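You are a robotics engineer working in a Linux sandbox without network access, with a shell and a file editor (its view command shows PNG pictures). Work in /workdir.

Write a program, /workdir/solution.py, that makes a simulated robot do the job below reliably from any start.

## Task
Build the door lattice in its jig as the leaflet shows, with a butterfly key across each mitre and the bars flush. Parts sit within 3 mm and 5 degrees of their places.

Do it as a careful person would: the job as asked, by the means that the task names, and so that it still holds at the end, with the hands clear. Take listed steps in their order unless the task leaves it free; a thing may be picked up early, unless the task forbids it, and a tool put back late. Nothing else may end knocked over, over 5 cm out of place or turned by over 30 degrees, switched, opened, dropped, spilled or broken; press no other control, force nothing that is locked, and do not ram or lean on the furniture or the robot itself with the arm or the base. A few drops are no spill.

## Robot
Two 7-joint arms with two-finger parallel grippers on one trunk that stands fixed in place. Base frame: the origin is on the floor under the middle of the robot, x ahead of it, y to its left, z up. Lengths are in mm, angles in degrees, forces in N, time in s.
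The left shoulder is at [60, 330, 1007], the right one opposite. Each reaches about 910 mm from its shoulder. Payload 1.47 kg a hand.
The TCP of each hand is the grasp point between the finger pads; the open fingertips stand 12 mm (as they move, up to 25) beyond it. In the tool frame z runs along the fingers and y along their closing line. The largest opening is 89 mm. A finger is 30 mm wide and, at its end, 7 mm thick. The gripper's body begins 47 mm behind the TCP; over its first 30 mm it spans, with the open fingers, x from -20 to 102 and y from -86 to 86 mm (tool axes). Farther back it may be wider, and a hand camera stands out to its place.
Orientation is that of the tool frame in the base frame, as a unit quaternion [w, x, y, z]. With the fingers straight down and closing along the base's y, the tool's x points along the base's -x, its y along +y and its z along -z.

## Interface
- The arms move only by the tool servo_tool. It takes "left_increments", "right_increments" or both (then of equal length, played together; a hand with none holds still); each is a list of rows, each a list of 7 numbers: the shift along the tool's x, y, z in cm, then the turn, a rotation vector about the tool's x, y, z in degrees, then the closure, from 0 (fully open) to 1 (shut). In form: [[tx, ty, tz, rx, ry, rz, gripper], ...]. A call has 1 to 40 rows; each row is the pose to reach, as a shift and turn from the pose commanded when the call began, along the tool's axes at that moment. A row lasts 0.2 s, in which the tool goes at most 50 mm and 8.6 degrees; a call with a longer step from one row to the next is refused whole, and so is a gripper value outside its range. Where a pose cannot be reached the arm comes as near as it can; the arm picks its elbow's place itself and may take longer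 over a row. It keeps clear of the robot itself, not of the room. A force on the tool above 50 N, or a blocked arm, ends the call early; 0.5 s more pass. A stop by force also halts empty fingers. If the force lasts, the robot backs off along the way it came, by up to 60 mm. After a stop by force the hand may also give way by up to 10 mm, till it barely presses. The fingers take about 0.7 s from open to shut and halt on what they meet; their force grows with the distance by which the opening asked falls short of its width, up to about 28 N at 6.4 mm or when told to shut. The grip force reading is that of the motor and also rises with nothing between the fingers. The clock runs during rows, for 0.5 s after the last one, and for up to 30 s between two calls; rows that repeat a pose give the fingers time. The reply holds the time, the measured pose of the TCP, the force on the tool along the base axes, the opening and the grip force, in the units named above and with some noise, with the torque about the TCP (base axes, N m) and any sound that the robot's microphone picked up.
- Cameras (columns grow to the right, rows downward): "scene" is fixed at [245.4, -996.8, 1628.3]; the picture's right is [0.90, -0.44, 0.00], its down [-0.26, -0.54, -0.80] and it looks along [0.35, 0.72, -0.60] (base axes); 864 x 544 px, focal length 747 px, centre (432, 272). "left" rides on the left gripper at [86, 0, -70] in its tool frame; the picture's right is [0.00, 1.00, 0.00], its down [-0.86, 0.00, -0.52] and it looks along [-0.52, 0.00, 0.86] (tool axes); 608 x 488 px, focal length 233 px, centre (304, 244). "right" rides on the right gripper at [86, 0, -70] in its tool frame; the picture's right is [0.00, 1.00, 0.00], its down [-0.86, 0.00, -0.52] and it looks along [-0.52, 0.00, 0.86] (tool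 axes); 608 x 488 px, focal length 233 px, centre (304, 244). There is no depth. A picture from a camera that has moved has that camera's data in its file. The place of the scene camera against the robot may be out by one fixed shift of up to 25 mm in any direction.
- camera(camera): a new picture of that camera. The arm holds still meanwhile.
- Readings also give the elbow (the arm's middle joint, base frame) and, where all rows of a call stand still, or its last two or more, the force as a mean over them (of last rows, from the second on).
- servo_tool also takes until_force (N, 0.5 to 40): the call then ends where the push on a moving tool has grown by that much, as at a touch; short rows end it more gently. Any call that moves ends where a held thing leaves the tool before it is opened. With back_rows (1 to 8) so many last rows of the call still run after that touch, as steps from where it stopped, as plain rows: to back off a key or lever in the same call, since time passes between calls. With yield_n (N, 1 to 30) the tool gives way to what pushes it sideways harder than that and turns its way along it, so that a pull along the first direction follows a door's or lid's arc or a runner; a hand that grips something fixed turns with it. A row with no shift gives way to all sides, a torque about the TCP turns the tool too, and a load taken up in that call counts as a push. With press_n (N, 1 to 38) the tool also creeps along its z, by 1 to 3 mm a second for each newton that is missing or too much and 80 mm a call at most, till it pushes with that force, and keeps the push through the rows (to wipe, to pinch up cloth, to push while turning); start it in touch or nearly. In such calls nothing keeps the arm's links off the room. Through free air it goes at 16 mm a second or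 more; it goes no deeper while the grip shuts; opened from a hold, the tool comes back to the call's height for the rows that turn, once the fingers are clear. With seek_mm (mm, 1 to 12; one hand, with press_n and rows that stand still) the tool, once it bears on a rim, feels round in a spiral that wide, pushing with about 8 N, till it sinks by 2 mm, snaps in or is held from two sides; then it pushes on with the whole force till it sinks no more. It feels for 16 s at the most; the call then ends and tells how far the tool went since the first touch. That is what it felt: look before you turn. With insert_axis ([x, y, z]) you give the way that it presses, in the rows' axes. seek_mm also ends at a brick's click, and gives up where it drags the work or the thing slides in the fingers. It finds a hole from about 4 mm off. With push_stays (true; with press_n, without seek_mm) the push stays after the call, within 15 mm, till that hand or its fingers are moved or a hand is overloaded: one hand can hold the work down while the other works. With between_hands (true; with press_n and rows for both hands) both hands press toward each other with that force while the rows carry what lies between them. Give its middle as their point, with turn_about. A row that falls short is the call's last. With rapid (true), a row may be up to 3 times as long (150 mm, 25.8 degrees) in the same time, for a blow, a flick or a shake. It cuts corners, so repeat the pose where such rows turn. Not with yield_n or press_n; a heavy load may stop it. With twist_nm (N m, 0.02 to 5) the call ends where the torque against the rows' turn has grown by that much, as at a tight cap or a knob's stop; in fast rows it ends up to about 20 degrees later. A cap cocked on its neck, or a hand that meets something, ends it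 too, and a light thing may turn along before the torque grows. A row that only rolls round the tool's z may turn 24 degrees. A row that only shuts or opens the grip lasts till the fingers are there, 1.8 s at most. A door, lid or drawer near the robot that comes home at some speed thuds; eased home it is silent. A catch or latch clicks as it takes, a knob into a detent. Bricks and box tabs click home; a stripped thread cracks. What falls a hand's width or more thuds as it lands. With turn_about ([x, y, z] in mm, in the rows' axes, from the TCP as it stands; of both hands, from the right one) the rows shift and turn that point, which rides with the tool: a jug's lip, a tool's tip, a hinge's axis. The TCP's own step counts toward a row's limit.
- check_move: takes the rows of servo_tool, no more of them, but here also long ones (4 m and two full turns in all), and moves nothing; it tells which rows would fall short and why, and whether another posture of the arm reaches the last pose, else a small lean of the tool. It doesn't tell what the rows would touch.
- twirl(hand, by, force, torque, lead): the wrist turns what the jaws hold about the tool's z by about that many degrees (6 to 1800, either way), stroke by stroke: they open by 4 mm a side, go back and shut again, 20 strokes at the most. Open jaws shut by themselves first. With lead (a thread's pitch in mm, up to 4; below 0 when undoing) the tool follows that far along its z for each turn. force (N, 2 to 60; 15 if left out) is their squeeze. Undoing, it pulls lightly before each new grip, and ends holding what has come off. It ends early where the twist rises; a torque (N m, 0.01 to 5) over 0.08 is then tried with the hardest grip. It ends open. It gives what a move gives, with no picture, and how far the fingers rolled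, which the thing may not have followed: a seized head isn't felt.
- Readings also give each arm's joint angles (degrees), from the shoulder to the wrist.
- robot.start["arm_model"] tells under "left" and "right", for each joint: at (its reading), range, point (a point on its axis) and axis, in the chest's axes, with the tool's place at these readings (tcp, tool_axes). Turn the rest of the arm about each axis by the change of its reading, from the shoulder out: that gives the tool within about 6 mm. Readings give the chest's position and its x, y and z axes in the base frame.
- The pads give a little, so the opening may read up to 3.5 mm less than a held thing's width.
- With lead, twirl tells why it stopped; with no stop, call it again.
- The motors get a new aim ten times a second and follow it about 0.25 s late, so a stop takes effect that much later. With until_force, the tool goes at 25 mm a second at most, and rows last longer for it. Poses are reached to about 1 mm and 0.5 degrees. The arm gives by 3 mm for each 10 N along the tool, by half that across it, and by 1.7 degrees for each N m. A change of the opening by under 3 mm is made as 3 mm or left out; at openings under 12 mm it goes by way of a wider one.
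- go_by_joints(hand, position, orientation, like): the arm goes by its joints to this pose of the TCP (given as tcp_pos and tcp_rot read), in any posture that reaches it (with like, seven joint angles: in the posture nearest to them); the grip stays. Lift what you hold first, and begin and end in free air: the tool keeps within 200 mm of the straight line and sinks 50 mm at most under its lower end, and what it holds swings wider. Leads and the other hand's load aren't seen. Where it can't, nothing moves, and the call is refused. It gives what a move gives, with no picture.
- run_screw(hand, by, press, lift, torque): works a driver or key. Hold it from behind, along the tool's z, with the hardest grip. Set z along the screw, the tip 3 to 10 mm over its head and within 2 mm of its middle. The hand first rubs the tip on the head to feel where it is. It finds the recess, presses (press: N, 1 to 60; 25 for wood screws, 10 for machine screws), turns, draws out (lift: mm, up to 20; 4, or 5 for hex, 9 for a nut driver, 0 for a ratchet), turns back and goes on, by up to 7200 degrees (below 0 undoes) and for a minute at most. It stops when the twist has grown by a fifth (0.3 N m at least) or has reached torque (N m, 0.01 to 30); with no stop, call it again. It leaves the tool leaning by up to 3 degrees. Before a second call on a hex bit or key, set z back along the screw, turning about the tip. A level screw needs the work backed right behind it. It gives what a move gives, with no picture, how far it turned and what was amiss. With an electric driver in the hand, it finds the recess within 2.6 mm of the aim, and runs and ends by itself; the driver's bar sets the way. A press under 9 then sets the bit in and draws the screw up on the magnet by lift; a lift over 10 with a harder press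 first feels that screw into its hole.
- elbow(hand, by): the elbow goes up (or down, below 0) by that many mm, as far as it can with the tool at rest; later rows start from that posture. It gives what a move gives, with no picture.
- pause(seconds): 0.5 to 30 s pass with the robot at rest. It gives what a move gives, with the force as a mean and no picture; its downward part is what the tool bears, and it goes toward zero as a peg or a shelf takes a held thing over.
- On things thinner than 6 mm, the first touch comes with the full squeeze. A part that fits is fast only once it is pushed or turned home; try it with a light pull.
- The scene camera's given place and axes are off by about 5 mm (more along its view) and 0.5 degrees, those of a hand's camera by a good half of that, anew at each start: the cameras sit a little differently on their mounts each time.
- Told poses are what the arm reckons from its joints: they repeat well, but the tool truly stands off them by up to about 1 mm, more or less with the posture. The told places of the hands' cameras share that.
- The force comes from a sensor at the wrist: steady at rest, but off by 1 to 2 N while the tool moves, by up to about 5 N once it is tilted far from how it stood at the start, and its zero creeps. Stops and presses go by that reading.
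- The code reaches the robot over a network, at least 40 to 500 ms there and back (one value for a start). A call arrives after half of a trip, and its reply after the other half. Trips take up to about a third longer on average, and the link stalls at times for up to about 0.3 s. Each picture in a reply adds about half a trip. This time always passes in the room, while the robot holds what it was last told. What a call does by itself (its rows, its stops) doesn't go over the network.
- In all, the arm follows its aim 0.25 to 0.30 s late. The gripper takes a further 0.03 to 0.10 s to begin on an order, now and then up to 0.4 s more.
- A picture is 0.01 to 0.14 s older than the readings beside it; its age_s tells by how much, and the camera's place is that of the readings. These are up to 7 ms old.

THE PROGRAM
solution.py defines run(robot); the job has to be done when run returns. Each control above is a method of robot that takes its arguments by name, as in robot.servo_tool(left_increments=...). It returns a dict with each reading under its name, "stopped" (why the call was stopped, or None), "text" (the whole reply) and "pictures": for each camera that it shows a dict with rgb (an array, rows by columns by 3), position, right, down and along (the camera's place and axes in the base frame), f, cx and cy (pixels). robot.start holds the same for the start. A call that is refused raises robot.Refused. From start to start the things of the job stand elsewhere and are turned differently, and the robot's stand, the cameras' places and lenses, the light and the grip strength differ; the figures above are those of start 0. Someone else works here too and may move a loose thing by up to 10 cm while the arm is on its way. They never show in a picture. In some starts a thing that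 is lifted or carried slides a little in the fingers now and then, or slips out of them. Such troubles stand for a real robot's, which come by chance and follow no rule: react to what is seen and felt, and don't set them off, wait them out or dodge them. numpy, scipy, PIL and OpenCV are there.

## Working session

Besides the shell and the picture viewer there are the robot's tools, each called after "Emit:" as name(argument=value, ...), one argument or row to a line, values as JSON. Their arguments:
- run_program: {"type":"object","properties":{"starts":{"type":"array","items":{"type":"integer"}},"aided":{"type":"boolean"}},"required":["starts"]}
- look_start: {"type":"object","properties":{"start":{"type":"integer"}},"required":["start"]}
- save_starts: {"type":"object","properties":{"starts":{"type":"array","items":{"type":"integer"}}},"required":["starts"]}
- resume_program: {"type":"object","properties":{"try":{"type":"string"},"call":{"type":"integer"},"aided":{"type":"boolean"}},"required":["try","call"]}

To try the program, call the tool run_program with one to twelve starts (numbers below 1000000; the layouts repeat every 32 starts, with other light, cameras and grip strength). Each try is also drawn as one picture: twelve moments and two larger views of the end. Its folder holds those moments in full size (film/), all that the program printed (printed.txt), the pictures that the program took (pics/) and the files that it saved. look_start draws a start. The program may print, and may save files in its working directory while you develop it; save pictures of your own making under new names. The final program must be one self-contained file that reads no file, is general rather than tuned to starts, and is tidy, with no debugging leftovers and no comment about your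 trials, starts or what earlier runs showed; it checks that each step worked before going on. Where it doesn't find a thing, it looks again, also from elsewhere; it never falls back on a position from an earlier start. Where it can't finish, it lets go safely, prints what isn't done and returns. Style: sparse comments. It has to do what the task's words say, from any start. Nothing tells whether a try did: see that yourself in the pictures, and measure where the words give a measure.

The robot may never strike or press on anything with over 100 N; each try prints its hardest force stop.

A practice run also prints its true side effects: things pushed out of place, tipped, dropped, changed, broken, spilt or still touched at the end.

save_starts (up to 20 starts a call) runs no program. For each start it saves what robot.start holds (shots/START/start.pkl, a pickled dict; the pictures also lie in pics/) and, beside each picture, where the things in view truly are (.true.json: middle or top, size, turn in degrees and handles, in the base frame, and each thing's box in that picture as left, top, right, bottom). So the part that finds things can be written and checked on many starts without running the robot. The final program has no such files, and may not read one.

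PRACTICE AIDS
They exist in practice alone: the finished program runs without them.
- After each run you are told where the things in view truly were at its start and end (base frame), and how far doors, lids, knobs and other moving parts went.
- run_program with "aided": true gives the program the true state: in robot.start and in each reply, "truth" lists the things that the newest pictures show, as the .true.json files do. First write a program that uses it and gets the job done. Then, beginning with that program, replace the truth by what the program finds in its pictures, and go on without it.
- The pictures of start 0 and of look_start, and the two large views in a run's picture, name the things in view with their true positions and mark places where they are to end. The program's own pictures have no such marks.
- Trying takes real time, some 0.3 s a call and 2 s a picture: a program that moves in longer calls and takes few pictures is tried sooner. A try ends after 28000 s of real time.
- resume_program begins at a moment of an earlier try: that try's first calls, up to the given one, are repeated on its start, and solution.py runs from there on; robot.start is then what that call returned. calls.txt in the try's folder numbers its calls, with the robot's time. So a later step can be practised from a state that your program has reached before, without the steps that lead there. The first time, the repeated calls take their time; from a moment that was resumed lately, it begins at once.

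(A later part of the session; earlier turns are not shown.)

```bash
cd /workdir && cat src/e_plan.py src/f_bench.py
```

```text
# Planning

@functools.lru_cache(maxsize=None)
def hand_points(opening):
    """Points along the edges of the hand's boxes, close together near the fingertips."""
    points = []
    for corners, (i, j) in itertools.product(corners_of(hand_boxes(opening)), BOX_EDGES):
        spacing = 2.2 if min(corners[i, 2], corners[j, 2]) > 0 else 4 if corners[j, 2] > 0 else 12
        points += list(np.linspace(corners[i], corners[j], int(np.linalg.norm(corners[j] - corners[i]) / spacing) + 2))
    return np.array(points)


def leaflet_gap(jig, points):
    """Distance of the points from the leaflet, which leans back from the jig's far edge."""
    x, y, z = np.moveaxis(apply(inv(jig.pose), points), -1, 0)
    return np.maximum.reduce([0.5 * z - 0.866 * (x - JIG_HALF - 6), np.abs(y) - 330, z - 275]).min(-1)


def viewpoint(arm, jig, point, distance, twist=0.0, lean=25.0):
    """A tool pose in reach from which the camera sees the point above the fingers."""
    toward = unit((point - arm.shoulder) * (1, 1, 0))
    heading = np.degrees(np.arctan2(toward[1], toward[0])) + twist
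    pose = leaning(point, heading, lean) @ frame(-(CAMERA_PLACE + distance * GAZE))
    while arm.slack(pose) < 30 or leaflet_gap(jig, apply(pose, hand_points(FULL_OPENING))) < 25:
        pose = frame(-10 * toward) @ pose
    return pose


class Relief:
    """Heights of the known things around a point, also grown sideways by several margins."""

    MARGINS, CELL, HALF = (0.5, 1.0, 1.5, 2.5, 4.0, 6.0), 0.5, 170

    def __init__(self, jig, things, centre):
        self.jig, self.origin = jig, np.asarray(centre[:2]) - self.HALF
        size = int(2 * self.HALF / self.CELL)
        self.heights = np.full((size, size), jig.pose[2, 3], np.float32)
        prisms = [corners for thing in things for corners in apply(thing.pose, thing.shape.corners)]
        prisms += list(apply(jig.pose, corners_of([box(-91, 91, -91, 91, 0, JIG_PLATE)])))
        cells = np.indices((size, size)).transpose(1, 2, 0) * self.CELL + self.origin
        for corners in prisms:
            low, high = self.index(corners.min(0) - 1), self.index(corners.max(0) + 1)
            window = np.s_[low[0]:high[0], low[1]:high[1]]
            sides = ConvexHull(corners[:, :2]).equations
            inside = (cells[window] @ sides[:, :2].T + sides[:, 2] < 0.01).all(2)
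            self.heights[window] = np.maximum(self.heights[window], inside * corners[:, 2].max())

    def index(self, points):
        index = np.rint((points[..., :2] - self.origin) / self.CELL).astype(int).clip(0, len(self.heights) - 1)
        return index[..., 0], index[..., 1]

    def grown(self):
        kernels = [cv2.getStructuringElement(cv2.MORPH_ELLIPSE, (int(2 * m / self.CELL) + 1,) * 2) for m in self.MARGINS]
        return np.dstack([cv2.dilate(self.heights, kernel) for kernel in kernels])

    def clearance(self, tool, opening):
        points = apply(tool, hand_points(opening))
        if leaflet_gap(self.jig, points) < 3:
            return 0.0
        points = points[points[:, 2] < self.jig.pose[2, 3] + 60]
        free = (self.grown[self.index(points)] + 0.9 < points[:, 2:]).all(0)
        return max(itertools.compress(self.MARGINS, free), default=0.0)


class Grip:
    """A way to hold a part; the toe lies between the lowest corners of the two pads."""

    def __init__(self, toe, heading, lean, width, cost, spares=(4.6, 8.6, 13), lying=np.eye(4)):
        self.pose = inv(lying) @ leaning(toe, heading, lean) @ frame((15 * np.sign(lean), 0, -tip_length(width)))
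        self.width, self.openings, self.cost = width, [width + spare for spare in spares], cost
        self.snug = spares[0] < 3
        self.note = (np.round(toe, 1), heading, lean, width, turn_of(lying).round())  # DBG


def grips_across(width, top, toe_heights, places, lying=np.eye(4)):
    for (toe, extra), place, heading, lean in itertools.product(toe_heights, places, (0, 180), (10, 20, 30, 40)):
        slope = np.tan(np.radians(lean))
        back = (min((top - toe) / slope, 28) - (top - toe) * slope) / 2 * np.cos(np.radians(heading))
        yield Grip((place - back, 0, toe), heading, lean, width,
                   extra + abs(place) / 30 + abs(lean - 21) / 20, lying=lying)


def rail_grips():
    yield from grips_across(32, 22, ((5, 0), (10, 0.5), (15, 3)), (0, 25, -25, 50, -50))
    # With the fingertips in two pockets, the hand can stand in front of the rail.
    for (place, width), lean in itertools.product(((0, 43.3), (46, 31.3), (-46, 31.3)), (14, 18, 22, 26)):
        toe = (place, 11.2 + 30 * np.cos(np.radians(lean)), 4.3)
        yield Grip(toe, -90, lean, width, 1 + abs(place) / 40 + lean / 10, (2.0,))


def bar_grips(notches_up):
    yield from grips_across(8, 18, ((6.8, 0), (11.5, 2)), (0, 46))
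    for (place, width), lean in itertools.product(((0, 42.9), (46, 30.9), (-46, 30.9)), (15, 25, 35, 45)):
        if notches_up:
            yield Grip((place, -2, 10.3), 90, lean, width, 1 + abs(place) / 40 + lean / 25, (2.4,))


def key_grips():
    for (toe, extra), lean in itertools.product(((5.0, 0), (9.5, 1)), (10, 20, 30, 40)):
        yield Grip((0, -7, toe), 90, lean, 27.7, extra + abs(lean - 16) / 12)
        yield Grip((-14.5, 0, toe), 0, lean, 15.6, extra + 2.5 + lean / 30)
    # By a corner, a key can be tipped through a right angle.
    for toe, heading, lean, width in (((0, -9, 2), 90, 60, 27.7), ((0, 20, 2), 90, -30, 27.7),
                                      ((-4, 0, 2), 0, 60, 15.6), ((15, 0, 2), 0, -30, 15.6)):
        yield Grip(toe, heading, lean, width, 8)


def toppled_grips(kind):
    for turn, yaw in itertools.product(TOPPLED[kind], (0, 90) if kind == "key" else (0,)):
        lying = flat(0, 0, 0, yaw) @ resting(kind, turn)
        _, width, top = np.ptp(apply(lying, SHAPES[kind].hull), axis=0)
        toes = ((max(1.8, top - 13), 0), (top - 4.5, 4))
        yield from grips_across(width, top, toes, (0,) if kind == "key" else (0, 46, -46), lying)


GRIPS = {kind: [*grips, *toppled_grips(kind)] for kind, grips in (
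    ("rail", rail_grips()), ("key", key_grips()), ("lower bar", bar_grips(True)), ("upper bar", bar_grips(False)))}
Hold = collections.namedtuple("Hold", "cost pose opening")
Plan = collections.namedtuple("Plan", "cost part arm grip opening start goal")


def strain(arm, tool):
    """How awkward this tool pose is for the arm."""
    slack = min(arm.slack(tool), arm.slack(raised(tool, 50)))
    twist = abs(arm.twist(tool))
    return np.inf if slack < 10 or twist > 150 else 40 / slack + (twist / 110) ** 2 + max(0, slack - 400) / 60


def holds(jig, things, arms, part, grips, picking=True):
    """For each arm and grip that can hold the part: the cost, the part's pose and the opening."""
    relief, options = Relief(jig, things + [part], part.pose[:3, 3]), {}
    for pose, grip in itertools.product(like_poses(part.kind, part.pose), grips):
        tool = pose @ grip.pose
        costs = [strain(arm, tool) for arm in arms if tool[2, 2] < -0.4 and abs(tool[2, 1]) < 0.72]
        if min(costs, default=np.inf) < np.inf:
            gap, opening = max((relief.clearance(tool, o), -o) for o in grip.openings[:3 if picking else 1])
            for arm, cost in zip(arms, costs if gap else ()):
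                cost += (3 if picking else 0.5) / gap
                if cost < options.get((arm, grip), (np.inf,))[0]:
                    options[arm, grip] = Hold(cost, pose, -opening)
    return options


def best_plan(part, takes, gives, setbacks):
    """The easiest arm and grip that serve both for taking the part and for putting it down."""
    costs = {way: takes[way].cost + gives[way].cost + way[1].cost + setbacks[way] for way in takes if way in gives}
    for arm, grip in sorted(costs, key=costs.get)[:6]:
        take, give = takes[arm, grip], gives[arm, grip]
        if all(arm.posture(hold.pose @ grip.pose) is not None for hold in (take, give)):
            return Plan(costs[arm, grip], part, arm, grip, take.opening, take.pose, give.pose)
    return None


def cheapest(plans):
    return min(filter(None, plans), key=lambda plan: plan.cost, default=None)


def lattice_places():
    """Name, kind and pose in the jig of every part, in the order of the leaflet."""
    sides = (("near", -90), ("right", 0), ("far", 90), ("left", 180))
    for name, yaw in sides:
        yield f"{name} rail", "rail", flat(0, 0, JIG_FLOOR, yaw) @ flat(0, -RAIL_OFFSET, 0)
    for (near, x), (side, y) in itertools.product((("far", 1), ("near", -1)), (("left", 1), ("right", -1))):
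        yield f"{near} {side} key", "key", flat(x * RAIL_OFFSET, y * RAIL_OFFSET, FRAME_TOP - 8, -45 * x * y)
    for number, line in enumerate(BAR_LINES, 1):
        yield f"lower bar {number}", "lower bar", flat(-line, 0, FRAME_TOP - 18, 90)
    for number, line in enumerate(BAR_LINES, 1):
        yield f"upper bar {number}", "upper bar", flat(0, -line, FRAME_TOP - 18)


# The bench

class Bench:
    """The arms, what is known of the things on the bench, and the ways to look at them."""

    def __init__(self, robot):
        self.arms = [Arm(robot, side) for side in ("left", "right")]
        self.jig, self.rack, self.things, self.edges = None, None, [], None

    @property
    def level(self):
        return self.jig.pose[2, 3] if self.jig else BENCH_HEIGHT

    def spot(self, x, y):
        return apply(self.jig.pose, (x, y, 0))

    def others(self, part):
        return [thing for thing in self.things if thing is not part]

    def loose(self, *kinds):
        return [thing for thing in self.things if thing.kind in kinds and not thing.settled]

    def missing(self, *kinds):
        return [kind for kind in kinds if sum(thing.kind == kind for thing in self.things) < 4]

    def aloft(self, arm, pose):
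        lowest = min(apply(pose, arm.outline())[:, 2].min(), pose[2, 3] - 37)
        return raised(pose, max(0, self.level + TRAVEL_HEIGHT - lowest))

    def rise(self, arm):
        if apart(arm.aim, self.aloft(arm, arm.aim))[0] > 3:
            arm.glide(self.aloft(arm, arm.aim), stride=10)

    def cross(self, arm, goal):
        """Goes over the bench, by way of the front if the leaflet is in the way."""
        self.rise(arm)
        if min(leaflet_gap(self.jig, apply(pose, arm.outline())) for pose in arm.sweep(goal)[1:-1]) < 20:
            for pose in (arm.aim, goal):
                back = self.spot(-30, 0)[0] - pose[0, 3]
                if back < -5:
                    arm.swing(frame((back, 0, 0)) @ pose)
        arm.swing(goal)

    def park(self, arm):
        goal = leaning((400, 520 * arm.sign, self.level + 260), 0, 10)
        if apart(arm.pose, goal)[0] > 20:
            self.cross(arm, goal)

    def travel(self, arm, goal):
        """Sends the other arm aside and goes to the goal from above."""
        self.park(self.arms[arm is self.arms[0]])
        above = self.aloft(arm, goal)
        self.cross(arm, above)
        if apart(above, goal)[0] > 1 and arm.glide(goal, stride=5, until_force=6):
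            raise Trouble("the hand met something on its way down")

    def look(self, arm):
        """A picture that is placed by the nearer of jig and rack."""
        shot = arm.shoot()
        told = shot.tool
        if arm.held:
            arm.held.pose = told @ arm.grip
        landmarks = [thing for thing in self.others(self.rack) if thing.settled]
        if self.rack and apart(told, self.rack.pose)[0] < apart(told, self.jig.pose)[0]:
            landmarks = [self.rack]
        fit_camera(shot, self.things, landmarks)
        arm.drift = arm.bias @ told @ inv(shot.tool)
        return shot

    def visit(self, arm, poses):
        """Brings the open hand to each of the poses that it can reach, one at a time."""
        for pose in poses:
            if arm.posture(pose) is not None:
                self.travel(arm, pose)
                if arm.closure:
                    arm.open_to(FULL_OPENING)
                yield

    def find_jig(self):
        for x, y, height in ((440, 200, 300), (400, 170, 340), (470, 260, 320)):
            for arm in self.arms:
                arm.swing(leaning((x, y * arm.sign, self.level + height), 0, 36), 0)
            for arm in self.arms[::-1]:
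                for share, jig in candidates(["jig"], [arm.shoot()], [], ((650, 0), (350, 500)), self.level,
                                             freedom=NEAR_LEVEL, most=4):
                    dbg('jig', share, six(jig.pose))  # DBG
                    if share > 0.6:
                        self.jig = Thing("jig", flat(*jig.pose[:3, 3], (yaw_of(jig.pose) + 45) % 90 - 45), True)
                        self.things.append(self.jig)
                        return
        raise Trouble("the jig wasn't found")

    def calibrate(self, arm):
        """Learns how the camera sits on the hand; gives the jig's pose as this arm reckons it."""
        shots, jig = [], Thing("jig", self.jig.pose)
        angles = ((0, 22), (50, 35), (115, 5), (0, 52), (-50, 35), (-115, 5), (0, -8))
        for distance in (260, 300, 230):
            poses = [viewpoint(arm, self.jig, self.spot(-20, 0), distance, *angle) for angle in angles]
            shots += [arm.shoot() for _ in self.visit(arm, poses)]
            error = fit_mount(shots, jig)
            if error is not None:
                arm.mount_error = error
                return jig.pose
        raise Trouble("the jig can't be seen well enough")

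    def tour(self, count):
        """Looks over the whole bench, from other places each time, and takes stock."""
        stops = ((-150, 90, 18), (-150, 270, 18), (-150, 450, 18), (110, 460, 36), (90, 280, 33), (50, 90, 25))
        distance, twist = ((230, 0), (280, 35), (250, -35))[count % 3]
        shots, region = [], (self.spot(60, 0)[:2], (305, 600 + 40 * min(count, 2)))
        for arm in self.arms:
            poses = [viewpoint(arm, self.jig, self.spot(x, y * arm.sign), distance, twist * arm.sign, lean)
                     for x, y, lean in stops]
            shots += [self.look(arm) for _ in self.visit(arm, poses)]
        dbg('tour', shots=shots, things=self.things)  # DBG
        for share, rack in () if self.rack else candidates(["rack"], shots, self.things, region, self.level, most=4):
            if share > 0.5:
                self.rack, rack.settled = rack, True
                self.things.append(rack)
                break
        self.take_stock(shots, region)
        if self.rack:
            likeness(self.rack, shots, self.things)

    def survey(self):
        self.find_jig()
        left, right = self.arms
        self.jig.pose = self.calibrate(right)
        left.bias = self.calibrate(left) @ inv(self.jig.pose)
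        for count in range(3):
            if self.missing(*GRIPS):
                self.tour(count)
        self.edges = ConvexHull(np.vstack([thing.hull[:, :2] for thing in self.things])).equations

    def inspect(self, point, distance=220):
        """Pictures of a place from three sides."""
        point = np.array([*point[:2], self.level + 15])
        arm = min(self.arms, key=lambda arm: np.linalg.norm(point - arm.shoulder)
                  + 0.3 * np.linalg.norm(point - arm.pose[:3, 3]))
        poses = [viewpoint(arm, self.jig, point, distance, *angle) for angle in ((55, 36), (0, 16), (-55, 36))]
        shots = [self.look(arm) for _ in self.visit(arm, poses)]
        if not shots:
            raise Trouble("a place can't be looked at")
        dbg('inspect', point, shots=shots, things=self.things)  # DBG
        return shots

    def take_stock(self, shots, region):
        """Forgets the loose parts that aren't where they were, and seeks all that are missing."""
        for part in self.loose(*GRIPS):
            within = (np.abs(part.pose[:2, 3] - region[0]) < region[1]).all()
            if within and likeness(part, shots, self.things, unseen=1.0) < 0.72:
                dbg('gone', part.kind, six(part.pose), part.note)  # DBG
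                self.things.remove(part)
        searches = [(kinds, region, 0) for kinds in (["rail"], BARS, ["key"])]
        if self.rack:
            searches.insert(1, (BARS, (self.rack.pose[:2, 3], (115, 130)), 5))
        for kinds, area, height in searches:
            for share, part in candidates(kinds, shots, self.things, area, self.level + height) if self.missing(*kinds) else ():
                if share > 0.76 and self.missing(part.kind):
                    dbg('found', part.kind, round(share, 2), six(part.pose))  # DBG
                    self.things.append(part)
                if not self.missing(*kinds):
                    break
        for kind in self.missing(*GRIPS):
            options = [option for turn, height in itertools.product(((0, 0, 0), *TOPPLED[kind]), (0, 10, 22, 30))
                       for option in candidates([kind], shots, self.things, region, self.level + height,
                                                resting(kind, turn), ANYHOW, 2)]
            share, part = max(options, key=merit, default=(0, None))
            if part: dbg('anyhow', kind, round(share, 2), six(part.pose), np.round(sorted(o[0] for o in options)[::-1][:6], 2))  # DBG
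            if share > 0.76:
                self.things.append(part)

    def free_spots(self, part, lying=np.eye(4)):
        """Poses with room all round, amid the things that show where the bench is; handy ones first."""
        others = self.others(part)
        taken = cKDTree(np.vstack([apply(thing.pose, thing.shape.points)[:, :2] for thing in others]))
        fixtures = [thing for thing in others if thing.kind in FIXTURES]
        spots = [self.spot(x, y) for x in range(-215, 100, 15) for y in range(-450, 500, 50)]
        used = []
        for spot, yaw in itertools.product(sorted(spots, key=lambda s: np.hypot(s[0] - 480, s[1])), range(0, 360, 30)):
            pose = flat(*spot, yaw) @ lying
            points = apply(pose, part.shape.points[::12])
            if ((points[:, :2] @ self.edges[:, :2].T + self.edges[:, 2]).max() < 0
                    and all(yaw != old or np.linalg.norm(spot - at) > 90 for at, old in used)
                    and not any(t.shape.contains(apply(inv(t.pose), [spot + (0, 0, 3)]))[0] for t in fixtures)
                    and taken.query(points[:, :2])[0].min() > 18 and leaflet_gap(self.jig, points) > 20):
                used.append((spot, yaw))
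                yield pose
```

```bash
cd /workdir && cat src/g_job.py src/z_run.py
```

```text
# The job

SLIDE_TURNS = [(0, pitch, 0) for pitch in (0, -6, 6, -14, 14)] + [(0, 0, -8), (0, 0, 8)]


class Builder(Bench):
    def __init__(self, robot):
        super().__init__(robot)
        self.placed, self.current = {}, None
        self.setbacks = collections.Counter()

    def holds(self, part, pose, picking=True, grips=None):
        return holds(self.jig, self.others(part), self.arms, Thing(part.kind, pose), grips or GRIPS[part.kind], picking)

    def on_jig(self, part):
        return (np.abs(apply(inv(self.jig.pose) @ part.pose, part.shape.points)[:, :2]) < JIG_HALF - 8).all(1).any()

    def choose(self, kind, goal):
        """A plan that brings a part to the goal, or else to where it can be taken in a better way."""
        parts = [part for part in self.loose(kind) if self.on_jig(part)] or self.loose(kind)
        takes = {part: self.holds(part, part.pose) for part in parts}
        gives = self.holds(parts[0], goal, False)
        plan = (cheapest(best_plan(part, takes[part], gives, self.setbacks) for part in parts)
                or cheapest(self.stopover(part, takes[part], gives) for part in parts if takes[part]))
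        if plan is None:
            self.current = parts[0]
            raise Trouble(f"no {kind} lies so that it can be taken")
        return plan

    def stopover(self, part, takes, gives):
        plans = []
        for pose in itertools.islice(self.free_spots(part), 70):
            there = self.holds(part, pose)
            first = best_plan(part, takes, there, self.setbacks)
            if first:
                second = best_plan(part, there, gives, self.setbacks)
                plans.append(first._replace(cost=first.cost + (second.cost if second else 100)))
            if sum(plan.cost < 100 for plan in plans) > 7:
                break
        return cheapest(plans)

    def check_held(self, arm):
        """Measures how the part sits in the fingers; a great change has to show clearly to be believed."""
        shot, part = self.look(arm), arm.held
        expected, pads, fits = shot.tool @ arm.grip, shot.tool @ frame((0, 0, 15)), []

        def consider(sunk, turn, doubt, *method):
            seen = Thing(part.kind, raised(pads @ frame(turn=turn) @ inv(pads) @ expected, -sunk))
            share = fit_thing(seen, [shot], self.others(part), *method)
            if not sunk or seen.pose[2, 3] < expected[2, 3] - 1:
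                fits.append((share - doubt - 0.005 * sum(apart(seen.pose, expected)), share, seen.pose))

        consider(0, (0, 0, 0), 0.0, IN_PLANE, (2, 1.5, 1.5))
        consider(0, (0, 0, 0), 0.02, IN_PLANE)
        best = max(fits, key=lambda fit: fit[0]); part.pose = expected  # DBG
        dbg('held', round(best[1], 2), 'slip', six(inv(expected) @ best[2]), 'drift', six(inv(shot.tool) @ inv(arm.bias) @ arm.drift @ shot.tool)[:3], 'w', arm.opening, np.round([f[1] for f in fits], 2), shot=shot, things=self.things)  # DBG
        for sunk in (2.5, 5, 8) if max(fit[1] for fit in fits) < 0.9 else ():
            consider(sunk, (0, 0, 0), 0.12, (0.5, 0.5, 4, 0.02, 0.01, 1))
        if max(fit[1] for fit in fits) < 0.72:
            for sunk, turn in itertools.product((0, 3, 7), SLIDE_TURNS):
                consider(sunk, turn, 0.12, (5, 1, 5, 3, 5, 5), (7, 5, 3, 2, 1.5), pads)
        _, share, part.pose = max(fits, key=lambda fit: fit[0])
        if share != best[1]: dbg('  WIDE', round(share, 2), six(inv(expected) @ part.pose))  # DBG
        if share < 0.5:
            raise Trouble(f"the {part.kind} has slid in the fingers")
        arm.grip = inv(shot.tool) @ part.pose

    def take(self, plan):
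        arm, part, grip = plan.arm, plan.part, plan.grip
        part.pose = plan.start
        self.travel(arm, self.aloft(arm, arm.bias @ part.pose @ grip.pose))
        arm.open_to(65)
        for height in (24, 0):
            shot = self.look(arm)
            before = part.pose  # DBG
            share = fit_thing(part, [shot], self.things, ON_LEVEL, (7, 4, 3, 2, 1.5) if height else (5, 3, 2, 1.5))
            dbg('seen', round(share, 2), six(inv(before) @ part.pose), 'drift', six(inv(shot.tool) @ inv(arm.bias) @ arm.drift @ shot.tool)[:3], arm.opening, shot=shot, things=self.things)  # DBG
            if share < 0.45:
                raise Trouble(f"the {part.kind} isn't where it was")
            arm.closure = 1 - plan.opening / FULL_OPENING
            goal = arm.drift @ raised(part.pose, height) @ grip.pose
            arm.glide(raised(goal, arm.aim[2, 3] - goal[2, 3] - 1), goal, stride=4, until_force=4)
            if apart(arm.pose, goal)[0] > 2.5:
                dbg('short', six(inv(goal) @ arm.pose), arm.opening)  # DBG
                raise Trouble(f"the fingers didn't get round the {part.kind}")
        arm.open_to(0)
        if abs(arm.opening - grip.width) > 2:
            dbg('width', arm.opening)  # DBG
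            arm.open_to(max(plan.opening, arm.opening + 3.4))
            raise Trouble(f"the fingers didn't shut on the {part.kind}")
        arm.held, arm.width, arm.snug = part, arm.opening, grip.snug
        arm.grip = inv(arm.aim) @ arm.drift @ part.pose
        self.rise(arm)
        self.check_held(arm)

    def release(self, arm, pose):
        arm.held.pose, arm.held = pose, None
        arm.let_go()
        dbg('  open', arm.width, arm.opening, arm.force)  # DBG
        self.rise(arm)

    def set_down(self, arm, pose):
        self.travel(arm, self.aloft(arm, arm.bias @ pose @ inv(arm.grip)))
        with contextlib.suppress(Trouble):
            self.check_held(arm)
        arm.glide(arm.drift @ raised(pose, -6) @ inv(arm.grip), stride=4, until_force=4)
        self.release(arm, pose)

    def insert(self, arm, goal):
        def tool(height):
            return arm.drift @ raised(goal, height) @ inv(arm.grip)

        rim = self.level + FRAME_TOP - goal[2, 3]
        arm.drift = arm.bias
        self.travel(arm, self.aloft(arm, tool(0)))
        self.check_held(arm)
        for radius in (1.0, 1.2, 1.6, 2.2, 2.8):
            arm.glide(tool(rim + 4), stride=5, until_force=10)
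            self.check_held(arm)
            arm.glide(tool(rim + 2.5), stride=2)
            left = arm.work_down(tool(0), 8 if arm.held.kind in BARS else 5, radius)
            dbg('  insert', round(left, 2), six(inv(goal) @ inv(arm.drift) @ arm.pose @ arm.grip), arm.force)  # DBG
            if left < 2 + radius:
                self.release(arm, goal)
                return
        raise Trouble(f"the {arm.held.kind} didn't go in")

    def measure(self, arm, part):
        """Fits the part to two pictures from the raised hand."""
        shots = [self.look(arm)]
        across = flat(0, 0, 0, yaw_of(part.pose))[:3, 1] if part.kind != "key" else np.array([1.0, 0, 0])
        toward = np.sign(across @ (-2, np.sign(arm.shoulder[1] - arm.aim[1, 3]), 0))
        arm.glide(frame(60 * toward * across) @ arm.aim)
        shots.append(self.look(arm))
        share = fit_thing(part, shots, self.things, (4, 4, 4, 1, 2, 3), (6, 4, 3, 2, 1.5))
        dbg('measured', round(share, 2), shots=shots, things=self.things)  # DBG
        if share < 0.45:
            arm.held = part
            raise Trouble(f"the {part.kind} isn't where it was put")

    def press(self, part):
        """Works the higher end of a part down with the shut fingers."""
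        rise = part.pose[2, 0] * part.shape.high[0]
        x = np.sign(rise) * 46 * (abs(rise) > 0.5 and part.kind != "key")
        top = Thing(part.kind, part.pose if part.up[2] > 0 else like_poses(part.kind, part.pose)[-1])
        grips = [Grip((x, 0, part.shape.high[2] + abs(rise) + 3), heading, lean, 0, lean / 40, (0,))
                 for heading, lean in itertools.product(range(0, 360, 45), (10, 25, 40))]
        ways = {way: hold._replace(pose=top.pose) for way, hold in self.holds(part, top.pose, grips=grips).items()
                if np.allclose(hold.pose, top.pose)}
        plan = best_plan(part, ways, ways, self.setbacks)
        if plan is None:
            raise Trouble(f"the {part.kind} can't be pressed")
        arm = plan.arm
        self.travel(arm, self.aloft(arm, arm.bias @ top.pose @ plan.grip.pose))
        self.look(arm)
        arm.open_to(0)
        left = arm.work_down(arm.drift @ raised(top.pose, -2 * abs(rise) - 14) @ plan.grip.pose, 12, 1.5)
        dbg('pressed', plan.grip.note, left)  # DBG
        self.rise(arm)
        self.measure(arm, part)

    def clear_hands(self):
        """Puts down what a hand still holds, and lifts both hands off the work."""
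        for arm in self.arms:
            part, arm.held = arm.held, None
            if part:
                arm.open_to(0)
            if part and arm.opening > 3:
                arm.held, arm.width = part, arm.opening
                self.rise(arm)
                self.set_down(arm, self.resting_place(arm))
            self.rise(arm)

    def resting_place(self, arm):
        part = arm.held
        part.pose = arm.pose @ arm.grip
        tip = Rotation.align_vectors([(0, 0, 1)], [part.up])[0].as_rotvec(degrees=True)
        for pose in self.free_spots(part, resting(part.kind, tip)):
            tool = pose @ inv(arm.grip)
            if (strain(arm, tool) < 1 and arm.posture(tool) is not None
                    and Relief(self.jig, self.others(part), pose[:3, 3]).clearance(raised(tool, 3), arm.width + 6) > 2):
                return pose
        raise Trouble(f"there is no room to put the {part.kind} down")

    def step(self, kind, goal, presses):
        """Does the next thing that brings a part to the goal; gives the part once it sits there."""
        part = min(self.loose(kind), key=lambda part: offsets(part, goal))
        sideways, height = offsets(part, goal)
        if sideways < 30: dbg('OFFSETS', round(sideways, 2), round(height, 2), six(inv(goal) @ min(like_poses(kind, part.pose), key=lambda p: apart(p, goal)[1])))  # DBG
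        if sideways < 2.4 and height < 2:
            return part
        if sideways < 4 and presses[part] < 2:
            self.current = part
            presses[part] += 1
            self.press(part)
            return None
        plan = self.choose(kind, goal)
        dbg('==', kind, plan.arm.side, plan.grip.note, plan.opening, round(plan.cost, 1), six(plan.start), six(plan.goal))  # DBG
        self.current, presses[plan.part] = plan.part, 0
        self.setbacks[plan.arm, plan.grip] += 0.7
        self.take(plan)
        if apart(plan.goal, goal)[0] < 1:
            self.insert(plan.arm, plan.goal)
            self.measure(plan.arm, plan.part)
        else:
            self.set_down(plan.arm, plan.goal)
        return None

    def fill(self, kind, goal):
        """Sees to it that a part of this kind sits at the goal, looking round anew after each trouble."""
        presses, troubles, troubled = collections.Counter(), 0, False
        self.setbacks.clear()
        for _ in range(16):
            if troubles > 5: break  # DBG
            try:
                if troubled:
                    self.clear_hands()
                    point = self.current.pose[:2, 3]
                    self.take_stock(self.inspect(point, 200 + 25 * (troubles % 3)), (point, (230, 230)))
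                if troubled and self.missing(kind) or not self.loose(kind):
                    self.tour(troubles)
                if not self.loose(kind):
                    raise Trouble(f"no {kind} is to be seen")
                troubled, part = False, self.step(kind, goal, presses)
                if part:
                    part.pose = flat(*part.pose[:2, 3], goal[2, 3], yaw_of(part.pose))
                    part.settled = True
                    return part
            except Trouble as trouble:
                dbg('TROUBLE', trouble)  # DBG
                troubles, troubled = troubles + 1, True
        raise Trouble(f"a {kind} couldn't be fitted")

    def build(self):
        self.survey()
        self.current = self.jig
        for name, kind, place in lattice_places():
            dbg('#####', name)  # DBG
            self.placed[name] = self.fill(kind, self.jig.pose @ place)
        shots = self.inspect(self.spot(0, 0), 250)
        for name, kind, place in lattice_places():
            part = self.placed[name]
            share = fit_thing(part, shots, self.things, (4, 4, 4, 1, 2, 3), (4, 3, 2, 1.5))
            dbg('FINAL', name, round(share, 2), np.round(offsets(part, self.jig.pose @ place), 2))  # DBG
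        for arm in self.arms:
            self.park(arm)


import pickle, time, traceback
np.set_printoptions(precision=2,suppress=True,linewidth=190)
def six(T): return np.r_[T[:3,3],turn_of(T)].round(2)
def pack(s): return dict(rgb=cv2.imencode('.png',s.image.astype(np.uint8))[1],f=s.focal,cx=s.centre[0]+.5,cy=s.centre[1]+.5),s.camera,s.mount,s.opening
class Counted:
    n=0; clock=0
    def __init__(s,r): s.r=r; s.start=r.start; s.Refused=r.Refused
    def __getattr__(s,k):
        f=getattr(s.r,k)
        def g(**kw):
            if Counted.n>1500: raise RuntimeError('too long')
            Counted.n+=1; o=f(**kw); Counted.clock=o.get('clock',Counted.clock)
            st=o.get('stopped')
            if st and 'as much as was asked' not in st: print(Counted.n,'STOP',st)
            for key in o:
                if 'sound' in key or 'heard' in key: print(Counted.n,'SOUND',key,o[key])
            extra=[l for l in o['text'].splitlines() if l and not l.startswith(('clock','left_','right_','chest','stopped','picture')) and 'allow a turn' not in l]
            if extra and k!='camera': print(Counted.n,'TEXT',extra)
            return o
        return g
import builtins
def print(*a):
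    with open('log.txt','a') as f: builtins.print(*a,file=f)
def dbg(*a,shot=None,shots=None,things=None):
    print(Counted.n,*a)
    if shot is not None: pickle.dump((pack(shot),[(t.kind,t.pose,t.settled) for t in things]),open(f's{Counted.n:04d}.pkl','wb'))
    if shots is not None: pickle.dump(([pack(s) for s in shots],[(t.kind,t.pose,t.settled) for t in things]),open(f'm{Counted.n:04d}.pkl','wb'))
def run(robot):
    job=Builder(Counted(robot))
    try: job.build(); print('DONE', Counted.n, Counted.clock)
    except Exception: print(traceback.format_exc())
```

```bash
cd /workdir && cat off.py ed.py t7.py v6.py v7.py st.py mk.sh; ls; ls runs | tail -30
```

```text
import glob,pickle,time,sys
exec(''.join(open(f).read() for f in sorted(glob.glob('src/[a-y]_*.py'))))
from mont import mont
np.set_printoptions(precision=2,suppress=True,linewidth=170)
def survey_data(n):
    D=pickle.load(open(sorted(glob.glob(f'runs/*_start{n}/survey.pkl'))[0],'rb')); S=[]
    for side,p,pose,w in D:
        told=frame(p['position'],turn_of(np.array([p['right'],p['down'],p['along']]).T)); s=Shot(p,told,inv(pose)@told,w); s.side=side; S.append(s)
    return S
def draw(shot,things,sc=2,gam=.8):
    im=cv2.resize((255*(shot.image[...,::-1].clip(0,255)/255.)**gam).astype(np.uint8),None,fx=sc,fy=sc,interpolation=cv2.INTER_CUBIC)
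    for t in things:
        P=apply(t.pose,t.shape.points); i=shot.in_sight(P,t,things)
        for u in ((shot.project(P[i])+.5)*sc).astype(int): im[u[1],u[0]]=(0,255,255) if t.settled else (255,0,255)
    return im
JIGS={0:(722,79),1:(671,28),2:(622,129),3:(670,29),4:(720,29),5:(621,-21),6:(720,-72),7:(671,-21),8:(671,30),9:(621,79),10:(671,79),11:(621,-22),12:(620,29),13:(672,78),14:(671,-72),15:(570.5,-20.4),16:(721,28),17:(670,128),18:(722,27),19:(672,-20),20:(720,78),21:(671,-21),22:(672,77),23:(670,78),24:(721,-22),25:(622,80),26:(722,-20),27:(621,28),28:(720,78),29:(721,129),30:(720,30),31:(622,77)}
import json,os
def tour_data(n):
    J,D=pickle.load(open(sorted(glob.glob(f'runs/*_start{n}/tour.pkl'))[0],'rb'))
    return Thing('jig',J,True),[Shot(*d) for d in D]
NOM=np.eye(4); NOM[:3,:3]=np.array([[0,1,0],[-.8568,0,-.5157],[-.5157,0,.8568]]).T; NOM[:3,3]=(86,0,-70)
def pic(f,opening=89):
    j=json.load(open(f[:-3]+'json')); j['rgb']=cv2.imread(f)[...,::-1]
    return Shot(j,frame(j['position'],turn_of(np.array([j['right'],j['down'],j['along']]).T)),NOM,opening)
def calib_data(n,side):
    d=os.path.dirname(sorted(glob.glob(f'runs/*_start{n}/tour.pkl'))[0])
    return [pic(f) for f in sorted(glob.glob(f'{d}/pics/*_{side}.png'))[2:-6]]
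class FakeRobot:
    start=pickle.load(open('shots/0/start.pkl','rb'))
def scene_data(n): return [Thing(k,p) for k,p in pickle.load(open(f'tmp/scene{n}.pkl','rb'))]
def load(f):
    (p,cam,m,o),T=pickle.load(open(f,'rb')); p['rgb']=cv2.imdecode(p['rgb'],1)
    return Shot(p,cam,m,o),[Thing(*t) for t in T]
def six(T): return np.r_[T[:3,3],turn_of(T)].round(2)
def unpack(d):
    p,cam,m,o=d; p=dict(p); p['rgb']=cv2.imdecode(p['rgb'],1); return Shot(p,cam,m,o)
def tour2(n):
    J,D=pickle.load(open(sorted(glob.glob(f'runs/*_start{n}/tour2.pkl'))[-1],'rb'))
    jig=Thing('jig',J,True); S=[unpack(d) for d in D]
    own=Thing('jig',J); fit_thing(own,[S[0],S[5]],[],(9,9,9,0,0,9),(6,4,3,2))
    for s in S[:6]: s.camera=J@inv(own.pose)@s.camera
    for s in S: fit_camera(s,[jig],[jig])
    return jig,S
def dbg(*a,**k): print(*a)
def loadm(f):
    D,T=pickle.load(open(f,'rb')); return [unpack(d) for d in D],[Thing(*t) for t in T]
def sub(f,a,b):
    f='src/'+f; s=open(f).read(); assert s.count(a)==1,(f,a,s.count(a)); open(f,'w').write(s.replace(a,b))
def cut(f,a,b,new):
    f='src/'+f; s=open(f).read(); i=s.index(a); j=s.index(b,i) if b else len(s); open(f,'w').write(s[:i]+new+s[j:])
from off import *
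for a in sys.argv[1:]:
    r,n,c=a.split(':')
    s,T=load(f'runs/{r}_start{n}/s{int(c):04d}.pkl')
    t=min([t for t in T if not t.settled],key=lambda t:np.linalg.norm(t.pose[:3,3]-s.tool[:3,3]))
    b=Builder(FakeRobot); b.things=T; b.look=lambda arm:s; arm=b.arms[0]; arm.held=t; arm.grip=inv(s.tool)@t.pose
    t0=time.time(); print(a)
    try: b.check_held(arm)
    except Trouble as e: print(e)
    print('   ',round(time.time()-t0,1),'s')
from off import *
# crop around the highest non-settled thing (held)
ims=[]
for a in sys.argv[1:]:
    r,n,c=a.split(':')
    s,T=load(f'runs/{r}_start{n}/s{int(c):04d}.pkl')
    t=min([t for t in T if not t.settled],key=lambda t:np.linalg.norm(t.pose[:3,3]-s.tool[:3,3]))
    u=s.project(t.hull); c0=u.mean(0); h=max(np.ptp(u,axis=0).max()*.8,50); sc=480/(2*h)
    for TT in ([],T):
        im=draw(s,TT,sc); x,y=((c0-h)*sc).astype(int).clip(0); im=im[y:y+480,x:x+480]; ims.append(cv2.copyMakeBorder(im,0,480-im.shape[0],0,480-im.shape[1],0))
mont(ims,'tmp/a.png',4)
from off import *
# run:start:call:x:y[:half]  crops of all shots in an m-file around a base-frame point
ims=[]
for a in sys.argv[1:]:
    r,n,c,x,y,*h=a.split(':'); h=float(h[0]) if h else 40
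    S,T=loadm(f'runs/{r}_start{n}/m{int(c):04d}.pkl'); P=np.array([float(x),float(y),768.])
    for s in S[:4]:
        c0=s.project(P); hh=h*s.focal/((P-s.eye)@s.camera[:3,2]); sc=470/(2*hh)
        im=draw(s,T,sc); x0,y0=((c0-hh)*sc).astype(int).clip(0); im=im[y0:y0+470,x0:x0+470]; ims.append(cv2.copyMakeBorder(im,0,470-im.shape[0],0,470-im.shape[1],0))
mont(ims,'tmp/a.png',4)
import sys,glob,re
for d in sorted(sum([glob.glob(f'runs/{r}_*') for r in sys.argv[1:]],[]),key=lambda d:(d[:8],int(d.split('start')[1]))):
    out=[];cur=''
    for l in open(d+'/log.txt'):
        w=l.split()
        if len(w)<2: continue
        if w[1]=='#####': out.append(cur); cur=f'{w[0]:>4} '+''.join(x[0] for x in w[2:])+':'
        elif w[1]=='==': m=re.search(r'\]\), (-?\d+), (-?\d+), ([\d.]+)',l); cur+=f" <{'L' if ' left (' in l else 'R'}{m[2]},{m[3]}>"
        elif w[1]=='held' and float(w[2])<.8: cur+=f' h{w[2]}@{w[0]}'
        elif w[1]=='seen' and float(w[2])<.8: cur+=f' s{w[2]}@{w[0]}'
        elif w[1]=='WIDE': cur+=f' W{w[2]}'
        elif w[1]=='loosen': cur+=f' o{w[2]}'
        elif w[1]=='caught': cur+=f' {float(w[2]):.1f}'
        elif w[1]=='insert': cur+=f'={float(w[2]):.1f}'
        elif w[1]=='measured' and float(w[2])<.8: cur+=f' m{w[2]}@{w[0]}'
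        elif w[1]=='OFFSETS': cur+=f' ({float(w[2]):.1f},{float(w[3]):.1f})'
        elif w[1]=='pressed': cur+=' PRESS'
        elif w[1]=='SOUND': cur+=' '+w[-1].upper()
        elif w[1]=='TROUBLE': cur+=f" !{w[0]}:{' '.join(w[-4:])}!"
        elif w[1]=='FINAL':
            v=re.findall(r'-?\d+\.\d*',l)
            if float(v[0])<.7 or float(v[1])>1.6 or float(v[2])>1.2: cur+=' F:'+' '.join(w[2:])
        elif w[0]=='DONE': cur+=' '+l.strip()
    out.append(cur)
    print(d,'' if 'DONE' in cur else 'FAILED'); print(' | '.join(o.strip()[:900] for o in out[1:]))
cat src/*.py > solution.py; python -m pyflakes solution.py 2>/dev/null || python -m py_compile solution.py
__pycache__
ed.py
ex_base.py
geo.py
m1.py
m2.py
m3.py
meas.py
mk.sh
mont.py
off.py
par.sh
pics
runs
shots
solution.py
src
st.py
start0
t1.py
t2.py
t3.py
t4.py
t5.py
t6.py
t7.py
t8.py
tmp
v1.py
v2.py
v3.py
v4.py
v5.py
v6.py
v7.py
v8.py
019_start59
019_start60
019_start61
019_start62
019_start63
020_start0
020_start1
020_start10
020_start13
020_start14
020_start15
020_start2
020_start22
020_start24
020_start4
020_start6
020_start8
021_start13
022_start0
022_start1
022_start10
022_start14
022_start16
022_start18
022_start2
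022_start22
022_start24
022_start4
022_start6
022_start8
```

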